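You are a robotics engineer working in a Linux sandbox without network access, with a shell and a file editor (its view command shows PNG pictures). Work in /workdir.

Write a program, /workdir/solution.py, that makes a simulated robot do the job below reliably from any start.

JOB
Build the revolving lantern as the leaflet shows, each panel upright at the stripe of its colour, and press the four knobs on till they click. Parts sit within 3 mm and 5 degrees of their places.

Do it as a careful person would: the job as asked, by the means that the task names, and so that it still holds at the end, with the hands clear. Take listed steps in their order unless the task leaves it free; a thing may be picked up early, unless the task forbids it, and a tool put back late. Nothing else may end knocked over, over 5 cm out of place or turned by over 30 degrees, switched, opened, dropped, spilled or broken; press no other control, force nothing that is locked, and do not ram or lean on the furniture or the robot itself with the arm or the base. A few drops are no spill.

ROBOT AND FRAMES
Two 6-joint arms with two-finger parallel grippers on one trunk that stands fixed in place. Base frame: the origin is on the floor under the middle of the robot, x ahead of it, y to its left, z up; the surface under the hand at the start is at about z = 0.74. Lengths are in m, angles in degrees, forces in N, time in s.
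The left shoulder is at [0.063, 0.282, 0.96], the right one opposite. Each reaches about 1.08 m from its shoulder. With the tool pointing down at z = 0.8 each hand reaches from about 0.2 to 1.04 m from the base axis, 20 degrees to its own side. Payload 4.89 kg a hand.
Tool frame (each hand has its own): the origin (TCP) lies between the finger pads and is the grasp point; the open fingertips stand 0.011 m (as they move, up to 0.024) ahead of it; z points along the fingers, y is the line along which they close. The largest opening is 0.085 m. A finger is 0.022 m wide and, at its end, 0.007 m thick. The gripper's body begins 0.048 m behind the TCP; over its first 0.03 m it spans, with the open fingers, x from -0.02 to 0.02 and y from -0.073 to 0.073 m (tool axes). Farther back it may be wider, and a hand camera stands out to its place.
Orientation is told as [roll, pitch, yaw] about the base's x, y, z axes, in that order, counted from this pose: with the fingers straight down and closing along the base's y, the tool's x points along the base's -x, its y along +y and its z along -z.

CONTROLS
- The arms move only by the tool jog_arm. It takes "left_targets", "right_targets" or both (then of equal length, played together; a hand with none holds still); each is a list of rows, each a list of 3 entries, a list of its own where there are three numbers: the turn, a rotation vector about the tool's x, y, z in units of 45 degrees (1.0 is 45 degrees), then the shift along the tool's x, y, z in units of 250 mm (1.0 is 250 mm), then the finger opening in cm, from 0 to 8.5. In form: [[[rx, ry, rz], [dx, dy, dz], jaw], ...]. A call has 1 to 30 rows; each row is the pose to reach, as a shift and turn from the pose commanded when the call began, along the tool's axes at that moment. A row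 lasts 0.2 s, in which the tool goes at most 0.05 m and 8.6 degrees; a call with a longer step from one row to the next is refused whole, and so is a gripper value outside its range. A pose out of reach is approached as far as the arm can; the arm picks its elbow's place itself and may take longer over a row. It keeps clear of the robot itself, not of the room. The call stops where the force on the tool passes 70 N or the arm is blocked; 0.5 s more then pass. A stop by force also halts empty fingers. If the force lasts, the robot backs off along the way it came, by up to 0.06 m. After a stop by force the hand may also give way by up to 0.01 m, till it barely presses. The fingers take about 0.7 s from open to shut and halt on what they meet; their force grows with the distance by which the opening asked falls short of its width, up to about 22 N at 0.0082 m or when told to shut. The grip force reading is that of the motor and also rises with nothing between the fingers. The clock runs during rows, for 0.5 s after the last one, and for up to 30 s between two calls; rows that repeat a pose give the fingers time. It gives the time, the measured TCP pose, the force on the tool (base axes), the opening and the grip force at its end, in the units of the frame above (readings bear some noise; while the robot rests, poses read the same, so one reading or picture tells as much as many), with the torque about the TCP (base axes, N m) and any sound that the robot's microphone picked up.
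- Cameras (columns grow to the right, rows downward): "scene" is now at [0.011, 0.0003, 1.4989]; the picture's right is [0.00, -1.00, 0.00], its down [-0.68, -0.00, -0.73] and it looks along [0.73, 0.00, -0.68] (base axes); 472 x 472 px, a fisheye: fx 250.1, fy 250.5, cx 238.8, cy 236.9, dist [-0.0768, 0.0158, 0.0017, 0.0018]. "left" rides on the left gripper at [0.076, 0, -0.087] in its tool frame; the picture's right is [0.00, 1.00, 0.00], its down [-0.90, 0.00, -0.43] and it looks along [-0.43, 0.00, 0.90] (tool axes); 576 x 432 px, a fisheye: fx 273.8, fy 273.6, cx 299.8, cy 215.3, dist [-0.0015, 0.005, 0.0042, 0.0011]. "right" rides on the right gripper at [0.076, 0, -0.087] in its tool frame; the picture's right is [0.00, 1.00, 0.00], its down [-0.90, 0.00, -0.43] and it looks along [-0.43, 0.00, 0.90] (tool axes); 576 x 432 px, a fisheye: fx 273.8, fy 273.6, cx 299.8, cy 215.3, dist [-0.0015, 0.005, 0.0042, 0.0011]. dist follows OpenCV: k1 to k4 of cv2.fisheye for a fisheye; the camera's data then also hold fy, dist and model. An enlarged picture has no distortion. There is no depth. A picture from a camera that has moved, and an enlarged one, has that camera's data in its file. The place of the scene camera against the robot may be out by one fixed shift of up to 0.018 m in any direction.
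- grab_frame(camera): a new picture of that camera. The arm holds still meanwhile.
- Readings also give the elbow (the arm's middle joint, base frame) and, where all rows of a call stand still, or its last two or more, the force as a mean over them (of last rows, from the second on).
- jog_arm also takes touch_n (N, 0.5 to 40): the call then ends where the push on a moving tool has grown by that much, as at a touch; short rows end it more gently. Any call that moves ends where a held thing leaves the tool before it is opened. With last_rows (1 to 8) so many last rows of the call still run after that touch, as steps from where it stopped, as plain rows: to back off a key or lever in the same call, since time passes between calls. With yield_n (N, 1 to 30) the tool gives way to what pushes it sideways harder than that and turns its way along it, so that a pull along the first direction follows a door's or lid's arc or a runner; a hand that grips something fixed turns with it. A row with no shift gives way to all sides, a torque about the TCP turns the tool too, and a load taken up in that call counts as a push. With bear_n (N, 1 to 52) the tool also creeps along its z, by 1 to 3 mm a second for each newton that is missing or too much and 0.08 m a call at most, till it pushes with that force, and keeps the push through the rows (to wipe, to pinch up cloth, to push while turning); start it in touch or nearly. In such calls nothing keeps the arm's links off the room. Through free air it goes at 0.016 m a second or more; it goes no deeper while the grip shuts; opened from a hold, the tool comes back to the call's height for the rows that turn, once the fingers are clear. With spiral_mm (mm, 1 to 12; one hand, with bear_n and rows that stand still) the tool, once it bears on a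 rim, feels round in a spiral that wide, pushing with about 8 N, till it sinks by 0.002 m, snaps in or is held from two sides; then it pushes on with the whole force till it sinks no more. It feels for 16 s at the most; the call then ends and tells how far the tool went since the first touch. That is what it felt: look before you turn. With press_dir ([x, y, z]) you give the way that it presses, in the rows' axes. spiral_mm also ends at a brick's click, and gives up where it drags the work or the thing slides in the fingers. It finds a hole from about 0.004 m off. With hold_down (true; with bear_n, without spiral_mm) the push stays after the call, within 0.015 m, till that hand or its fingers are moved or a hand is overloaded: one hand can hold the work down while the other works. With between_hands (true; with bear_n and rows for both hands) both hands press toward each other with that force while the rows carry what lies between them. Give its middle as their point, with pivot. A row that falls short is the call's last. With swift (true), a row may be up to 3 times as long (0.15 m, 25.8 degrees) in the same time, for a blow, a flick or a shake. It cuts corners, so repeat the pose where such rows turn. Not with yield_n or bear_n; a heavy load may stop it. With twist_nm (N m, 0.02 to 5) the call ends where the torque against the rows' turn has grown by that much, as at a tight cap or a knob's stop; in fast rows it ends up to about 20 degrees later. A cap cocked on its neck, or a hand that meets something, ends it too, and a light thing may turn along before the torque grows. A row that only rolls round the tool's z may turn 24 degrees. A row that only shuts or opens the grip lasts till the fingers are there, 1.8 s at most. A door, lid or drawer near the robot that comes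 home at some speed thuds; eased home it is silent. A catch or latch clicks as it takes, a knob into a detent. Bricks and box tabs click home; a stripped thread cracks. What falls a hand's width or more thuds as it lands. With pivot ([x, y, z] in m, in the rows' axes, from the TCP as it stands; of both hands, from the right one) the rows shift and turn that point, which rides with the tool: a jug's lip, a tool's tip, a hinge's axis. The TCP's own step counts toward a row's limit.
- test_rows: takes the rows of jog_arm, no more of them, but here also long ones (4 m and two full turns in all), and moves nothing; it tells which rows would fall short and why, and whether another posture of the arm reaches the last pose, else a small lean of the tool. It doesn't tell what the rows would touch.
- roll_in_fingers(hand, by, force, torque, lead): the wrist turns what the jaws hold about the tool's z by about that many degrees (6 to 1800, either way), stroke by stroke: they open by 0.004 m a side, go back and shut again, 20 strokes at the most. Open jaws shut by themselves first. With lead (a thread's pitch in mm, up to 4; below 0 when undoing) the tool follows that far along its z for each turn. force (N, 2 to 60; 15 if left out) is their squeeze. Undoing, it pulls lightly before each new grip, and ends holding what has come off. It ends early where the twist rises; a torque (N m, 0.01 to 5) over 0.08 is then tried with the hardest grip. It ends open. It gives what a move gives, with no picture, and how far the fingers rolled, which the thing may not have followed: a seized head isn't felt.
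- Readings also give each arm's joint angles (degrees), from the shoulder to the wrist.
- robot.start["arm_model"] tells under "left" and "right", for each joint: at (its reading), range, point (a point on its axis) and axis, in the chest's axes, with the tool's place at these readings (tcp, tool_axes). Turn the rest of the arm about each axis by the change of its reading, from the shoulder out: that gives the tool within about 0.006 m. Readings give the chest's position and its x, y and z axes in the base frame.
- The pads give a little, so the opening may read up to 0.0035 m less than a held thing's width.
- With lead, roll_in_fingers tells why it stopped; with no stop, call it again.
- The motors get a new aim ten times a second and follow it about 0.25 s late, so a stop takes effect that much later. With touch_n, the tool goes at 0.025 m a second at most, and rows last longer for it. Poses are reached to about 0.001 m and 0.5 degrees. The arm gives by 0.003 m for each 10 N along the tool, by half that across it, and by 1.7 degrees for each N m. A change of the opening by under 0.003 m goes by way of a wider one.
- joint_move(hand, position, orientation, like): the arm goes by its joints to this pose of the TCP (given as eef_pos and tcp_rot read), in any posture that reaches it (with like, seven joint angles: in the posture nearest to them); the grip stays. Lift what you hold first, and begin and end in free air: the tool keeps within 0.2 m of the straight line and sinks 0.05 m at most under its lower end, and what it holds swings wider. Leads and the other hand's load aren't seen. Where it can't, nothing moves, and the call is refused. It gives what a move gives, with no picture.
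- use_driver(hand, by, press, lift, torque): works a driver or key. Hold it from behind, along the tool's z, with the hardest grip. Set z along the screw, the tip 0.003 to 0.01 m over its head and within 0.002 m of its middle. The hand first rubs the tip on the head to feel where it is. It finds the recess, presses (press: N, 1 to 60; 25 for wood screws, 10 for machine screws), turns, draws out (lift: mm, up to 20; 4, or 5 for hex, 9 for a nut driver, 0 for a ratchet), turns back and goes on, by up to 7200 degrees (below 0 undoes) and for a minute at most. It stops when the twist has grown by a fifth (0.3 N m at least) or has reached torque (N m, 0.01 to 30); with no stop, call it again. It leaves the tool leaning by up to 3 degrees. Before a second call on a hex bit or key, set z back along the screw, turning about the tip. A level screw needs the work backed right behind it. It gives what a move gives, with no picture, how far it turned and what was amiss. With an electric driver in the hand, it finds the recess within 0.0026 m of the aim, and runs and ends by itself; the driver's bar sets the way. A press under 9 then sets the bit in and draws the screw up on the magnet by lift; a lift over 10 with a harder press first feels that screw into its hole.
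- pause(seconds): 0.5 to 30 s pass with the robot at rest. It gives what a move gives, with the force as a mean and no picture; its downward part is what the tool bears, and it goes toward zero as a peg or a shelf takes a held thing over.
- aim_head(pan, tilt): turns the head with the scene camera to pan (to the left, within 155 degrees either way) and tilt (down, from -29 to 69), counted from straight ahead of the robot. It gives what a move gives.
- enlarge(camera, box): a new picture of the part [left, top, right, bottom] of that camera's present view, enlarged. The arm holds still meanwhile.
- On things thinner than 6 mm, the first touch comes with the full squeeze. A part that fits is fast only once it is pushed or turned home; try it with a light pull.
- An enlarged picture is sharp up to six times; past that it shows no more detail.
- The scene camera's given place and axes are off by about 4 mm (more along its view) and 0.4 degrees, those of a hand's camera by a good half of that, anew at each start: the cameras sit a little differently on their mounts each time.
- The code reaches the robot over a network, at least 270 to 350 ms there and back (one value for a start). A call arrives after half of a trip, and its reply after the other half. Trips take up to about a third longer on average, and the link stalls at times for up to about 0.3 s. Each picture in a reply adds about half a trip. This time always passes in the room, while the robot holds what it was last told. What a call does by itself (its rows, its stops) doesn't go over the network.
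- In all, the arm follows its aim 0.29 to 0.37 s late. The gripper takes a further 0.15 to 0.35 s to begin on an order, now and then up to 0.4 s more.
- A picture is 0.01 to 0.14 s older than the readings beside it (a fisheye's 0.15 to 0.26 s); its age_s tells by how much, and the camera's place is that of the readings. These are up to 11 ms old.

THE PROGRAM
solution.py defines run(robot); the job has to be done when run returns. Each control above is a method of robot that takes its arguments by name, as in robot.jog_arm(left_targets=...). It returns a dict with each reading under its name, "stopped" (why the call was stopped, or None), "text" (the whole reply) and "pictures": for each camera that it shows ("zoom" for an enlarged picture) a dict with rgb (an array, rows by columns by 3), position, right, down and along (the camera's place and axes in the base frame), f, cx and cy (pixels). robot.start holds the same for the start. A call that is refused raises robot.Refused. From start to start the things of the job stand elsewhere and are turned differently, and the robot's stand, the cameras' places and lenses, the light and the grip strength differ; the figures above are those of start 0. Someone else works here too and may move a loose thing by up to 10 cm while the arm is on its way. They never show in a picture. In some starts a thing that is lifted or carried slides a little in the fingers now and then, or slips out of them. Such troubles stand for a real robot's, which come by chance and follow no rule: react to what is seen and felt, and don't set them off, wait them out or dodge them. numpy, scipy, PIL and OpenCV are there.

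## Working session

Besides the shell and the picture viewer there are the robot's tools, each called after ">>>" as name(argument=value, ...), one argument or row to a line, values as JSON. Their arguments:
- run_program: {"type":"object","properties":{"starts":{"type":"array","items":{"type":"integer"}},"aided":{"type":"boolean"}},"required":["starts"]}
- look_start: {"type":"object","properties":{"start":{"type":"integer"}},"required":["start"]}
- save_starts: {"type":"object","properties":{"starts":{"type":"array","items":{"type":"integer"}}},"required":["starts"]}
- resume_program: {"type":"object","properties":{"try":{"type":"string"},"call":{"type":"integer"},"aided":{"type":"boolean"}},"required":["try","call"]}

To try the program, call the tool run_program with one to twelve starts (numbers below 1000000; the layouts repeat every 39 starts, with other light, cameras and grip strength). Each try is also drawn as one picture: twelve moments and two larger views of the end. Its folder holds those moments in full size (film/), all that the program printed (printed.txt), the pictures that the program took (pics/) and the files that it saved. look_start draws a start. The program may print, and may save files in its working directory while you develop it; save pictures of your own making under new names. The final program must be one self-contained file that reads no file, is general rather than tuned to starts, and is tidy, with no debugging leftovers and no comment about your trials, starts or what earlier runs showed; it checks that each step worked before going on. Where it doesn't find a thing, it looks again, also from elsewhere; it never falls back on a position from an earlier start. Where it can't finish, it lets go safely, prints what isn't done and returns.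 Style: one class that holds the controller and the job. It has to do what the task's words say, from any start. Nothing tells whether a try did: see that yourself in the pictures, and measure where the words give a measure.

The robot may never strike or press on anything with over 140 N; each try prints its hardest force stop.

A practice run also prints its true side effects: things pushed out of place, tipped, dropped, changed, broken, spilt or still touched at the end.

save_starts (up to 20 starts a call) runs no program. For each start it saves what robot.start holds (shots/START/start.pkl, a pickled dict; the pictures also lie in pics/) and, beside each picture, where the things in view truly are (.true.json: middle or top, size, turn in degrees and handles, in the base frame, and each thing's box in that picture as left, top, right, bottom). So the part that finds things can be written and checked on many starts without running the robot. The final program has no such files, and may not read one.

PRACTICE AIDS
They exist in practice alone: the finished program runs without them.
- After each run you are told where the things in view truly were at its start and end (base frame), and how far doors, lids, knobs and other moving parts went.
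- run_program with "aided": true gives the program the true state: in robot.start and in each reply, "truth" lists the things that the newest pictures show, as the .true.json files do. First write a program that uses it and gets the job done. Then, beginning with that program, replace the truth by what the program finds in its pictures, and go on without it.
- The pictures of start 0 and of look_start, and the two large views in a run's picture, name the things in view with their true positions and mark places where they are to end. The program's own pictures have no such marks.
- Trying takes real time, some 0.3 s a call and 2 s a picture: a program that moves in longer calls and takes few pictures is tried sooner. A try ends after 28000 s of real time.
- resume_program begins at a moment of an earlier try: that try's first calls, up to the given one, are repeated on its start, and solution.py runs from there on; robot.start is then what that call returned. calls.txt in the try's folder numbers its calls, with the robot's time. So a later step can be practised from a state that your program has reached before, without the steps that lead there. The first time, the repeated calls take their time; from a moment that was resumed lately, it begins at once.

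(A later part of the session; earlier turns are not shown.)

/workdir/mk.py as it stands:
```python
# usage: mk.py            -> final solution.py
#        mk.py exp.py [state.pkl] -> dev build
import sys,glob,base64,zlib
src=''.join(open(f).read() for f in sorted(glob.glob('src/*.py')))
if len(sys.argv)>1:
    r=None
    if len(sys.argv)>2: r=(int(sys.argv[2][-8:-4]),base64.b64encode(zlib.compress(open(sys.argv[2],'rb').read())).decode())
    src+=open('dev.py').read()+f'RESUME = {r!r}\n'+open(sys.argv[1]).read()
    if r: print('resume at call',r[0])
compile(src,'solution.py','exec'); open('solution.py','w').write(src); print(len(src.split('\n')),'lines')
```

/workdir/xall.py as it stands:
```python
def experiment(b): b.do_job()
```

```bash
cd /workdir; sed -n 451,900p src/e_builder.py
```

```text
        """The offer that is easiest, counting how close it comes to things."""
        kit = kit or HANDLING[self.things[names[0]].kind]
        along = [other for other in self.things if kit.slid and self.base(other) == self.base(names[0])]
        wide, narrow = self.body(kit.opening), self.body(kit.release)
        at_start, at_end = self.obstacles(), self.obstacles(along + names)
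        best, least = None, np.inf
        for offer in self.offers(names, place, kit):
            if offer.effort >= least:
                break
            cost = offer.effort + self.tightness(offer.take, (wide, at_start), (narrow, at_end))
            if cost < least:
                cost += self.tightness(offer.put, (narrow, at_end))
            if cost < least:
                best, least = offer, cost
        if best is None and kit is HANDLING["panel"]:
            return self.plan(names, place, PINCHING)
        if best is None:
            raise RuntimeError(f"no hand can bring {names[0]} to where it belongs")
        return Record(name=best.name, hand=best.take.hand, kit=kit, grip=best.take.grip.pose, place=place,
                      turn=pose_at(yaw=best.put.grip.yaw - best.take.grip.yaw), cost=least)

    def base(self, name):
        """The thing on the table in which a thing stands, or else the thing itself."""
        return self.things[name].holder or name

    # ---------------------------------------------------------------------------------- handling

    def approach(self, plan):
        """Brings the open fingers to a thing, after a last look at it and its holder."""
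        hand, thing = plan.hand, self.things[plan.name]
        self.station(OTHER[hand])
        self.move_in(hand, backed(thing.pose @ plan.grip, STAND_OFF))
        self.open_wide(hand)
        shots = self.look([hand], self.outline([self.base(plan.name), plan.name]))
        if thing.holder and not self.confirm(thing.holder, shots):
            raise RuntimeError(f"the {thing.holder} is not where it was")
        if not self.confirm(plan.name, shots, least=SURE_MATCH if thing.fall else GOOD_MATCH):
            if thing.kind in HANDLING:
                thing.fall = thing.fall or Record(pose=thing.pose, place=self.place_of(plan.name))
                thing.holder, thing.sunk = None, 0
            raise RuntimeError(f"{plan.name} is not where it was")
        self.set_jaw(hand, plan.kit.opening)
        goal = thing.pose @ plan.grip
        self.glide(hand, backed(goal, STAND_OFF - 0.015))
        if self.feel(hand, backed(goal, 0.003), 5):
            self.glide(hand, backed(self.aim[hand], STAND_OFF))
            raise RuntimeError(f"something is in the way of {plan.name}")
        if self.feel(hand, goal, 3, 0.001):
            self.glide(hand, shifted(self.aim[hand], 0.0015 * Z))

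    def grasp(self, plan):
        self.approach(plan)
        self.set_jaw(plan.hand, 0)
        if not 0.4 * plan.kit.width < self.gap(plan.hand) < plan.kit.width + 0.002:
            self.let_go(plan.hand, plan.kit.opening)
            raise RuntimeError(f"the fingers missed {plan.name}")

    def let_go(self, hand, opening):
        self.load[hand] = None
        self.set_jaw(hand, opening)
        self.feel(hand, backed(self.aim[hand], 0.035), 8)
        self.glide(hand, backed(self.aim[hand], STAND_OFF - 0.035))

    def place_of(self, name):
        """The place in which a thing stands."""
        thing = self.things[name]
        frame = self.things[thing.holder].pose if thing.holder else np.eye(4)
        return place_in(thing.holder, inverse(frame) @ righting(thing) @ thing.pose, thing.sunk)

    def pick_up(self, plan):
        """Lifts a part straight up out of what it stands in; the plan becomes the hand's load."""
        self.grasp(plan)
        hand, thing, place = plan.hand, self.things[plan.name], self.place_of(plan.name)
        start, rise = righting(thing) @ self.tool(hand), thing.sunk + 0.012
        while rise < LIFT and self.posture(hand, shifted(start, (rise + 0.01) * Z)):
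            rise += 0.01
        if thing.holder != "floor" and lean_of(place.seat) < 0.1:
            thing.home = place
        plan.in_hand, thing.holder, thing.fall = inverse(plan.grip), "hand", None
        self.load[hand] = plan
        if self.feel(hand, shifted(start, rise * Z), 15):
            self.feel(hand, start, 3)
            self.leave(plan, place)
            raise RuntimeError(f"{plan.name} does not come free")

    def look_at(self, holder, name):
        """Shots of a part and its holder from both hands, made to agree on the holder."""
        shots = self.look(HANDS, self.outline([holder or name, name]))
        if holder and not self.confirm(holder, shots):
            raise RuntimeError(f"the {holder} is not where it was")
        for shot in shots if holder else ():
            fit = self.fit(holder, [shot], (0.5, 0.5, 0, 0, 0, 0))
            if fit.match > GOOD_MATCH:
                shot.pose = self.things[holder].pose @ inverse(fit.pose) @ shot.pose
        return shots

    def measure(self, load, place):
        """Measures a place and the part in the hand; gives the tool's pose for its seat."""
        shots = self.look_at(place.holder, load.name)
        self.check_loads()
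        tool, pose = self.tool(load.hand), self.things[load.name].pose
        fit = self.fit(load.name, shots, IN_HAND, tool)
        slid = best_of(self.fit(load.name, shots, SLID, tool, shifted(pose, -drop * MM * Z))
                       for drop in SLIDES)
        fit = slid if slid.match > fit.match + 0.04 else fit
        if fit.match > GOOD_MATCH:
            load.in_hand = inverse(tool) @ fit.pose
        return self.seat(place) @ load.turn @ inverse(load.in_hand)

    def insert(self, load, place):
        """Lines the held part up over a place and feels it in; tells whether it reached its seat."""
        hand, entry, self.clicked = load.hand, place.entry, False
        self.move_in(hand, shifted(self.seat(place) @ load.turn @ load.grip, (entry + load.kit.hover) * Z))
        if place.holder == "floor":
            self.station(OTHER[hand])
        self.glide(hand, shifted(self.measure(load, place), (entry + 0.007) * Z))
        for peck in PECKS:
            seated = shifted(self.measure(load, place), np.array([*peck, 0]) * MM)
            self.glide(hand, shifted(seated, (entry + 0.003) * Z))
            self.feel(hand, shifted(seated, (entry - 0.005) * Z), 2.5, 0.001)
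            if self.height(load.name, place) < max(entry - 0.0015, place.play) and self.lower(load, place):
                return True
            rise = entry + 0.007 - self.height(load.name, place)
            self.feel(hand, shifted(self.aim[hand], rise * Z), 15)
        return False

    def lower(self, load, place):
        """Slides a part that has entered its place down to its seat; tells whether it got there."""
        hand, force = load.hand, 3
        while force <= load.kit.push:
            height = self.height(load.name, place)
            drop = height + 0.005 if height < 0.006 else min(height - 0.003, 0.04)
            pace = 0.001 if height < 0.006 else 0.003 if force == 3 else 0.002
            touched = self.feel(hand, shifted(self.aim[hand], -drop * Z), force, pace)
            if self.clicked if place.kind == "knob" else self.height(load.name, place) < place.play:
                return True
            force += 1.5 if touched or height < 0.006 else 0
            sideways = np.array(self.readings[f"{hand}_ft_force"]) * (1, 1, 0)
            if np.linalg.norm(sideways) > 2:
                self.glide(hand, shifted(self.aim[hand], 0.0003 * sideways))
        return False

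    def leave(self, load, place):
        """Lets go of a part that stands in a place."""
        self.things[load.name].holder, self.things[load.name].sunk = place.holder, place.entry
        self.let_go(load.hand, load.kit.release)
        self.open_wide(load.hand)

    def note_fall(self, load):
        """Opens the fingers; until it is seen again, the part is taken to be where it came from."""
        thing = self.things[load.name]
        thing.fall = Record(pose=thing.pose, place=load.place)
        thing.pose = self.seat(thing.home)
        self.leave(load, thing.home)

    def set_down(self, load):
        """Puts a part in its planned place outside the lantern, or else rests it on what is there."""
        if not self.insert(load, load.place):
            self.feel(load.hand, shifted(self.aim[load.hand], -0.03 * Z), 2.5, 0.002)
            self.note_fall(load)
            raise RuntimeError(f"{load.name} could not be set down in its place")
        self.leave(load, load.place)
        self.things[load.name].pose = self.seat(load.place) @ load.turn

    def put_back(self, load):
        load.place, load.turn = self.things[load.name].home, np.eye(4)
        self.set_down(load)

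    def free_spot(self, name, taken=()):
        """A roomy spot of the table near a small part, clear of things and of the solids taken."""
        start = np.r_[self.things[name].pose[:2, 3], self.table]
        spots = start + [(x, y, 0) for radius in np.arange(0, 0.3, 0.02) for x, y in around(radius, 24)]
        room = distance(spots, [*self.solids(other for other in self.things if other != name), *taken])
        free = (room > 0.05) & (distance(spots, self.work_area) < 0)
        if not free.any():
            raise RuntimeError(f"there is no free spot for {name}")
        cost = (np.linalg.norm(spots - start, axis=1) - 2 * np.minimum(room, 0.09)
                + 2 * np.maximum(spots[:, 0] - 0.82, 0))
        return spots[free][cost[free].argmin()]

    def search_fallen(self, name):
        """Finds how a large part that was dropped has come to rest, near where it fell."""
        thing = self.things[name]
        form, colour = SHAPES[thing.kind], thing.colour or OWN_COLOUR[thing.kind]
        spot = np.r_[thing.fall.pose[:2, 3], self.table + 0.06]
        shots, signs = self.close_shots(hand_for(spot), spot, SEARCH_VIEWS), []
        others = [other for other in self.things if other != name]
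        alike = [other for other in others if colour in SHAPES[self.things[other].kind].colours]
        for shot in shots:
            add_colours(shot, self.table)
            signs.append(shot.open * uncovered(shot, self.solids(alike), self.table) * np.maximum(
                shot.colours[colour] - 0.4, -0.4 * uncovered(shot, self.solids(others), self.table)))
        guesses = [self.seat(thing.home or thing.fall.place), self.seat(thing.fall.place)]
        near = [solid for solid in self.solids(others) if gap_between(solid.pose, pose_at(spot)) < 0.2]
        guesses += search_space(form, shots, signs, thing.fall.pose, self.table, near, 3)
        fits = [self.fit(name, shots, FALLEN, guess @ pose_at(form.middle), guess) for guess in guesses]
        for fit in fits:
            fit.match *= colour_share(form, fit.pose, shots, colour) ** 0.5
        if best_of(fits).match < GOOD_MATCH:
            raise RuntimeError(f"{name} is not in sight")
        thing.pose, place, thing.fall = best_of(fits).pose, thing.fall.place, None
        if place.holder == "floor" and gap_between(thing.pose, self.seat(place)) < 0.008:
            thing.holder, thing.sunk = place.holder, place.entry

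    def study(self, name):
        """Sees whether a small part that was dropped stands or lies, and which way."""
        thing = self.things[name]
        spot = np.r_[self.outline([name]).mean(0)[:2], self.table]
        shots = self.close_shots(hand_for(spot), spot, SEARCH_VIEWS[:3], self.outline([name]))
        guesses = [pose_at(spot)] + [lying(thing.kind, spot, yaw) for yaw in range(0, 360, 30)]
        fit = best_of(self.fit(name, shots, guess=guess) for guess in guesses)
        fit = self.fit(name, shots, guess=fit.pose)
        if fit.match < GOOD_MATCH:
            raise RuntimeError(f"{name} is not where it was")
        thing.pose = fit.pose
        if thing.kind == "candle" and lean_of(fit.pose) > 45:
            ends = [fit.pose, fit.pose @ pose_at(2 * SHAPES["candle"].middle, pitch=180)]
            thing.pose = max(ends, key=lambda pose: fit_shape(
                SHAPES["wick"], pose, shots, (0.3, 0.3, 0, 0, 0, 0)).match)

    def plan_righting(self, name):
        """A plan that sets a lying part upright, or else lays it with its top toward the robot."""
        spot, kind = self.free_spot(name), self.things[name].kind
        ways = [(pose_at(spot + 0.006 * Z), RIGHTING[kind])]
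        ways += [(lying(kind, spot, yaw), TURNING[kind]) for yaw in (180, 140, -140, 100, -100)]
        for pose, kit in ways:
            with suppress(RuntimeError):
                return self.plan([name], place_in(None, pose), kit)
        raise RuntimeError(f"no hand can set {name} upright")

    def stand_up(self, name):
        thing = self.things[name]
        for _ in range(4):
            self.study(name)
            if lean_of(thing.pose) < 45:
                thing.fall = None
                return
            load = self.plan_righting(name)
            self.pick_up(load)
            self.set_down(load)
            thing.fall = Record(pose=thing.pose, place=load.place)
        raise RuntimeError(f"{name} does not stay upright")

    def sits(self, name, place, shots):
        """Whether the shots show a part in its place."""
        thing, seat = self.things[name], self.seat(place)
        if not self.confirm(name, shots, SEATED):
            return False
        thing.pose[2, 3] = max(thing.pose[2, 3], seat[2, 3])
        period = SHAPES[thing.kind].period
        twist = wrap(yaw_of(thing.pose) - yaw_of(seat), period) if period else 0
        return gap_between(thing.pose, seat) < 0.0025 and max(lean_of(thing.pose), abs(twist)) < 4

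    # ------------------------------------------------------------------- bringing things in reach

    def in_the_way(self, name, shift):
        """The things that something would run into or hem in if it were slid by a shift."""
        outline = self.outline([name, *self.contents(name)])
        outline = outline[outline[:, 2] < self.table + 0.04]
        steps = np.linspace(0, 1, int(np.linalg.norm(shift) / 0.01) + 2)
        swept = np.concatenate([outline + share * shift for share in steps])
        return [other for other, thing in self.things.items() if other != name and not thing.holder
                and clearance(swept, self.solids([other])) + 0.001
                < clearance(outline, self.solids([other]), 0.036 if thing.kind in SMALL else 0.007)]

    def best_shift(self, name, effort):
        """The shift toward the robot that best trades its length against the effort after it."""
        start = self.things[name].pose
        best, least = np.zeros(3), min(effort(), 20)
        for length, bearing in product(np.arange(0.01, 0.16, 0.01), (0, 8, -8, 15, -15)):
            shift = -length * (start @ pose_at(yaw=bearing))[:3, 0]
            cost = 0.3 + length / 0.05 + abs(bearing) / 30
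            if cost < least:
                cost += sum(0.7 if self.things[other].kind in SMALL else np.inf
                            for other in self.in_the_way(name, shift))
            if cost < least:
                self.relocate(name, shifted(start, shift))
                least, best = min((least, best), (cost + effort(), shift), key=lambda pair: pair[0])
                self.relocate(name, start)
        return best

    def set_aside(self, name, slider, shift):
        """Moves a small part out of the way of a thing that will slide by a shift."""
        taken = [solid for share in (0.5, 1)
                 for solid in placed(pose_at(share * shift), self.solids([slider]))]
        load = self.plan([name], place_in(None, pose_at(self.free_spot(name, taken))))
        self.pick_up(load)
        self.set_down(load)

    def slide(self, name, plan, shift, slack=0.0):
        """Slides the floor or the rack along the table, and notes how far it went."""
        hand, start = plan.hand, self.things[name].pose
        begin = self.tool(hand)
        self.feel(hand, shifted(self.aim[hand], shift + slack * unit(shift)), 35, 0.003)
        went = (self.tool(hand) - begin)[:3, 3] * (1, 1, 0)
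        self.relocate(name, shifted(start, went - slack * unit(shift)))
        if slack:
            self.glide(hand, shifted(self.aim[hand], -slack * unit(shift)))
        self.let_go(hand, plan.kit.opening)
        self.open_wide(hand)
        found = self.confirm(name, self.look([hand], self.outline([name])), DRAGGED)
        self.drawn[name] = self.drawn.get(name, 0) + (self.things[name].pose - start)[:3, 3]
        if not found or gap_between(self.things[name].pose, shifted(start, shift)) > 0.012:
            raise RuntimeError(f"the {name} did not slide as far as it should")

    def draw_nearer(self, name, handle, effort):
        """Draws the floor or the rack toward the robot by a handle, if that is of use."""
        self.put_in_order()
        shift = self.best_shift(name, effort)
        if not shift.any():
            return
        for other in self.in_the_way(name, shift):
            self.set_aside(other, name, shift)
        goal = place_in(None, shifted(self.things[handle].pose, shift))
        plan = self.plan([handle], goal, DRAWING[name])
        self.grasp(plan)
        self.slide(name, plan, shift)

    def ease(self, name, pose, rise):
        """The effort of the easiest grip on a part at a pose, for the hand on the part's side."""
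        thing = self.things[name]
        stances = self.stances(hand_for(thing.pose[:3, 3]), HANDLING[thing.kind], pose, rise)
        return min((stance.effort for stance in stances), default=np.inf)

    def bring_rack_in_reach(self):
        panels = sorted(self.contents("rack"), key=lambda name: self.things[name].pose[0, 3])
        self.draw_nearer("rack", panels[0], lambda: 2 * self.ease(
            panels[-1], self.things[panels[-1]].pose, LIFT))

    def bring_floor_in_reach(self):
        self.draw_nearer("floor", "floor", lambda: 2 * max(
            self.ease(self.parts_for(place)[0], self.seat(place), place.entry + HANDLING[place.kind].hover)
            for place in FARTHEST_PLACES))

    def shove_back(self, name):
        """Returns the floor or the rack to where it stood before it was drawn nearer."""
        if np.linalg.norm(self.drawn[name]) > 0.025:
            goal = place_in(None, shifted(self.things[name].pose, -self.drawn[name]))
            plan = self.plan([name], goal, SHOVING[name])
            self.approach(plan)
            self.slide(name, plan, -self.drawn[name], SHOVE_GAP * MM)

    # ----------------------------------------------------------------------------------- the job

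    def take_stock(self):
        """Finds all things; the leaflet's stand and the table's edges lie at known ways from the floor."""
        floor = self.things["floor"].pose
        self.fixtures = placed(floor, [block((240, 400), 280, (0, 340))])
        self.work_area = placed(floor, [block((-180, 100), 560, 10)])
        missing = self.survey()
        if missing:
            raise RuntimeError(f"not in sight: {', '.join(missing)}")

    def empty_hands(self, but_for=None):
        for load in self.load.values():
            if load and load.place is not but_for:
                self.put_back(load)

    def put_in_order(self, place=None):
        """Puts back what is held and not meant for the place, and sees to what has fallen."""
        self.empty_hands(place)
        for name, thing in self.things.items():
            if thing.fall and not thing.holder and not any(self.load.values()):
                (self.stand_up if thing.kind in SMALL else self.search_fallen)(name)

    def check_in(self, name, place):
        """Counts a part as built in if it is seen to sit in its place, or was heard to click."""
        if self.sits(name, place, self.look_at("floor", name)) or self.clicked:
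            self.built[place.title], self.things[name].fall, self.clicked = name, None, False
        return place.title in self.built

    def mount(self, place):
        """Brings a part to its place in the lantern and makes sure that it sits there."""
        self.put_in_order(place)
        names = self.parts_for(place)
        left_in = [name for name in names if self.things[name].holder == "floor"]
        if left_in:
            for hand in HANDS:
                self.station(hand)
            if self.check_in(left_in[0], place):
                return
        load = self.load["left"] or self.load["right"]
        if not load:
            load = self.plan(left_in or names, place)
            self.pick_up(load)
        if not self.insert(load, place):
            self.put_back(load)
            raise RuntimeError(f"{load.name} does not go into its place")
        self.leave(load, place)
        if not self.check_in(load.name, place):
            raise RuntimeError(f"{load.name} does not sit in its place")

    def attempt(self, step, *arguments):
        """Tries a step a few times, and looks over the whole table after each setback."""
        for count in range(ATTEMPTS):
            try:
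                if count:
                    self.survey()
                return step(*arguments)
            except (RuntimeError, self.robot.Refused) as setback:
                print(f"Setback: {setback}.")
                self.setbacks += 1
        raise RuntimeError(f"the step '{step.__name__.replace('_', ' ')}' failed again and again")

    def build(self):
        for step in (self.calibrate, self.take_stock, self.bring_rack_in_reach,
                     self.bring_floor_in_reach):
            self.attempt(step)
        for place in LEAFLET_STEPS:
            self.attempt(self.mount, place)

    def tidy_up(self):
        """Sets down what is held, returns what was drawn nearer and takes the hands away."""
        steps = [(self.empty_hands,)] + [(self.shove_back, name) for name in list(self.drawn)[::-1]]
        for step in steps + [(self.park, hand) for hand in HANDS]:
            try:
                self.attempt(*step)
            except RuntimeError as trouble:
                print(f"Not done: {trouble}.")

    def do_job(self):
        try:
            self.build()
        except RuntimeError as trouble:
            print(f"Giving up: {trouble}.")
        self.tidy_up()
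        missing = [place.title for place in LEAFLET_STEPS if place.title not in self.built]
        print(f"Not built in: {', '.join(missing)}." if missing else "The lantern is built.")


def run(robot):
    LanternBuilder(robot).do_job()
```

```bash
cd /workdir; cat dev.py; echo -----; cat xk.py; echo -----; cat xg.py; echo ----; cat sm.py; cat ed.py; ls runs | tail -5
```

```text
# ================================================================ dev harness
import pickle, base64, time as _t, traceback, zlib
np.set_printoptions(precision=4, suppress=True, linewidth=170)
_log = open('log.txt', 'w')
_print = print
def log(*a): _print(*a, file=_log, flush=True)
def print(*a): _print(*a); log('PRINT', *a)
class Proxy:
    def __init__(s, robot, n=0): s.r, s.n, s.start, s.Refused, s.time = robot, n, robot.start, robot.Refused, 0
    def __getattr__(s, name):
        def call(**kw):
            r = getattr(s.r, name)(**kw); s.n += 1; s.time = r.get('time', s.time)
            if name == 'jog_arm':
                h = 'left' if 'left_targets' in kw else 'right'
                o = {k: v for k, v in kw.items() if not k.endswith('targets')}
                extra = {k: v for k, v in r.items() if not k.startswith(('left', 'right', 'chest', 'head', 'time', 'text', 'pictures', 'stopped'))}
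                log(f"   j{s.n} t{s.time} {h[0]} n{len(kw[h+'_targets'])} {o or ''} p{r[h+'_eef_pos']} r{r[h+'_tcp_rot']} F{r[h+'_ft_force']} T{r[h+'_wrist_torque']} g{r[h+'_finger_gap']}", extra or '', 'STOP ' + r['stopped'][:110] if r['stopped'] else '')
                notes = [l for l in r['text'].split('\n') if not l.startswith(('left', 'right', 'chest', 'head', 'time', 'stopped in'))]
                if notes: log('   NOTE', notes)
            return r
        return call
def overlay(shot, form, pose):
    im = np.ascontiguousarray(shot.image[:, :, ::-1].astype(np.uint8))
    rows, bold = visible_edges(form, pose, shot)
    if len(rows):
        px, _ = edge_pixels(shot, pose, rows); off, w = find_edges(shot, pose, rows, 1.5)
        for p, b, ww in zip(px, bold, w):
            cv2.circle(im, tuple((p * 16).astype(int).tolist()), 16, ((0, 255, 0) if b else (255, 255, 0)) if ww > .15 else ((255, 0, 255) if b else (255, 0, 0)), -1, cv2.LINE_AA, 4)
    return im
def vec(p): return np.r_[p[:3, 3] * 1000, Rotation.from_matrix(p[:3, :3]).as_rotvec(degrees=True)].round(2).tolist()
class Dev(LanternBuilder):
    def state(s): return {k: v for k, v in s.__dict__.items() if k != 'robot'}
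    def dump(s, tag):
        st = s.state(); st['readings'] = {k: v for k, v in st['readings'].items() if k != 'pictures'}
        st['lens'] = {h: dict(s.lens[h], rgb=np.zeros((432, 576, 0))) for h in HANDS}
        pickle.dump(st, open(f'{tag}_{s.robot.n:04d}.pkl', 'wb'))
    def look(s, hands, points=None):
        shots = super().look(hands, points)
        for k, (h, sh) in enumerate(zip(hands, shots)): sh.n = s.robot.n - len(hands) + 1 + k; sh.hand = h
        s.dump('look'); return shots
    def fit(s, name, shots, spread=None, pivot=None, guess=None):
        t = _t.process_time(); f = super().fit(name, shots, spread, pivot, guess)
        if not shots or guess is not None and spread is SLID and f.match < 2: return f
        pass; th = s.things[name]; pv = th.pose if pivot is None else pivot
        log(f"  fit {name} @{shots[0].n} m{f.match:.2f} d{vec(inverse(pv) @ f.pose @ inverse(th.pose) @ pv)} at{f.pose[:3,3]} {_t.process_time()-t:.1f}s")
        if len(shots) <= 2 and guess is None and (len(shots) == 2 or name != "floor"): cv2.imwrite(f"fit_{shots[0].n:04d}_{name.replace(' ', '')}.jpg", np.hstack([overlay(sh, SHAPES[th.kind], f.pose) for sh in shots]), [1, 88])
        return f
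    def best_shift(s, name, effort):
        t = _t.process_time(); r = super().best_shift(name, effort); log(' SHIFT', name, r, f'{_t.process_time()-t:.1f}s'); return r
    def survey(s):
        r = super().survey(); log(' SURVEY missing', r); return r
    def search_fallen(s, name):
        s.dump('state'); log(f'== FALLEN {name} call {s.robot.n} t{s.robot.time}'); super().search_fallen(name); t = s.things[name]; log(' FOUND', name, t.holder, vec(t.pose))
    def stand_up(s, name):
        s.dump('state'); log(f'== STANDUP {name} call {s.robot.n} t{s.robot.time}'); return super().stand_up(name)
    def measure(s, load, place):
        before = load.in_hand; r = super().measure(load, place); log('  inhand', vec(load.in_hand @ inverse(before))); return r
    def plan(s, names, seat=None, kit=None):
        t = _t.process_time(); p = super().plan(names, seat, kit)
        log(' plan', names, p and (p.name, p.hand, tool_angles(p.grip).round(), p.grip[:3, 3], round(yaw_of(p.turn)), round(p.cost, 2)), f'{_t.process_time()-t:.1f}s'); return p
    def route(s, hand, goal):
        t = _t.process_time(); r = super().route(hand, goal); log(f'  route {hand} {len(r)-1} legs {_t.process_time()-t:.1f}s'); return r
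    def shove_back(s, name):
        s.dump('state'); log(f'== SHOVE {name} call {s.robot.n} t{s.robot.time}'); return super().shove_back(name)
    def draw_nearer(s, name, *a):
        s.dump('state'); log(f'== DRAW {name} call {s.robot.n} t{s.robot.time}'); return super().draw_nearer(name, *a)
    def mount(s, place):
        s.dump('state'); log(f'== MOUNT {place.title} call {s.robot.n} t{s.robot.time}'); return super().mount(place)
    def sits(s, name, place, shots):
        ok = super().sits(name, place, shots); log(' VERIFY', name, ok, vec(inverse(s.seat(place)) @ s.things[name].pose)); return ok
_solve = solve_mounts
def solve_mounts(floor, views):
    r = _solve(floor, views); log('CALIB', vec(r[0]), {h: vec(inverse(CAMERA_MOUNT) @ e @ CAMERA_MOUNT) for h, e in r[1].items()}, r[2], len(views)); return r
def upgrade(b):
    b.clicked = False
    b.__dict__.setdefault('setbacks', 0)
    b.__dict__.setdefault('work_area', placed(b.things['floor'].pose @ pose_at(-b.drawn.get('floor', np.zeros(3))), [block((-180, 100), 560, 10)]))
    for t in b.things.values(): t.__dict__.setdefault('fall', None); t.__dict__.setdefault('home', None)
    if not hasattr(b, 'drawn'):
        b.drawn = {}
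        for t in b.things.values(): t.sunk = {'rack': .018, 'post block': .019}.get(t.holder, 0)
def run(robot):
    if RESUME:
        b = Dev.__new__(Dev); b.__dict__.update(pickle.loads(zlib.decompress(base64.b64decode(RESUME[1])))); upgrade(b); b.robot = Proxy(robot, RESUME[0])
    else: b = Dev(Proxy(robot))
    try: experiment(b)
    except Exception: log(traceback.format_exc()); print(traceback.format_exc()[-400:])
    b.dump('end')
-----
def experiment(b):
    b.attempt(b.calibrate); b.attempt(b.take_stock)
    for k,(kind,yaws) in enumerate((('knob 0',(100,20)),('knob 1',(-100,)),('knob 2',(180,)),('knob 3',(-100,-10)),('candle',(100,10)))):
        name=kind; t=b.things[name]
        try:
            for i,yaw in enumerate(yaws):
                spot=b.free_spot(name)
                load=b.plan([name],place_in(None,lying(t.kind,spot,yaw)),(TURNING if i else RIGHTING)[t.kind]); b.pick_up(load); b.set_down(load)
                t.fall=Record(pose=t.pose,place=load.place)
                if i+1<len(yaws): b.study(name)
        except RuntimeError as e: print('lay',name,e)
        log('PRINT LAID',name,vec(t.pose))
        if t.fall:
            b.survey()
            try: b.attempt(b.put_in_order)
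            except RuntimeError as e: print(e); t.fall=None
        log('PRINT STANDS',name,vec(t.pose))
-----
# whole job; the first lift of each listed part is dropped on purpose
def experiment(b):
    rng=np.random.default_rng(int(b.tool('left')[0,3]*1e6)+SEED)
    todo=list(DROPS); feel=LanternBuilder.feel
    def short(s,hand,goal,force,pace=.004):
        load=s.load[hand]
        if force==15 and load and getattr(load.place,'title',None) in todo:
            todo.remove(load.place.title)
            feel(s,hand,between(s.aim[hand],goal,min(1,rng.uniform(.03,.07)/gap_between(s.aim[hand],goal))),force,pace)
            log('PRINT DROPPING',load.name); s.jaw[hand]=load.kit.width+.004; LanternBuilder.jog(s,hand,[s.aim[hand]]*3)
            s.set_jaw(hand,0); log('PRINT still held')
        return feel(s,hand,goal,force,pace)
    Dev.feel=short
    b.do_job()
----
# compact per-mount summary of a run
import sys,re
for run in sys.argv[1:]:
    print('####',run); out=''
    for l in open(f'runs/{run}/log.txt'):
        if l.startswith('=='):
            print(out); w=l.split(); out=' '.join(w[2:-3])[:12]+'@'+w[-2]+':'; mode=w[1]
        elif l.startswith(' plan'):
            m=re.search(r"\('([^']*)', '(\w)\w*', array\(\[(.*?)\]\).*float64\((.*?)\)",l); out+=f" {m[2]}{[int(float(x)) for x in m[3].split(',')][1]} c{m[4]}"
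        elif l.startswith('PRINT'): out+=' !!'+l[6:].strip().replace('Setback: ','')
        elif l.startswith(' SURVEY'):
            out+=' SV'+l[16:].strip(); 
        elif l.startswith(' VERIFY'):
            v=eval(l[l.index('['):]); out+=f" V{'' if 'True' in l else 'X'}({v[0]:.1f},{v[1]:.1f},{v[2]:.1f})"
        elif l.startswith('   j'):
            if 'STOP' in l:
                tn=re.search(r"touch_n': (?:np.float64.)?([\d.]+)",l); out+=f" T{tn[1] if tn else '?STOP'}"
            if 'heard' in l: out+=' <'+re.search(r"'heard': '(.*?)'",l)[1]+'>'
        elif l.startswith('  fit') and out and '!!' not in out.split('SV')[-1]:
            m=re.match(r"  fit (.*) @\d+ m([\d.]+) d(\[.*?\])",l); d=eval(m[3])
            if float(m[2])<.62 or max(map(abs,d[:3]))>3 or max(map(abs,d[3:]))>3.5: out+=f" [{m[1]} m{m[2]} {','.join(f'{x:.0f}' for x in d)}]"
    print(out)
def sub(f,a,b,n=1):
    s=open(f).read(); assert s.count(a)>=1,(f,a); s=s.replace(a,b) if n==0 else s.replace(a,b,n); open(f,'w').write(s)
def cut(f,a,b,new):
    """replace from a up to (not including) b"""
    s=open(f).read(); i=s.index(a); j=s.index(b,i) if b else len(s); open(f,'w').write(s[:i]+new+s[j:])
A,B,C,D,E='src/a_geom.py','src/b_shapes.py','src/c_vision.py','src/d_parts.py','src/e_builder.py'
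030_start5
031_start5
032_start18
033_start17
033_start5
```

```bash
cd /workdir; python mk.py xall.py; cp -r src bak/src_0210 2>/dev/null
```

```text
1836 lines
```

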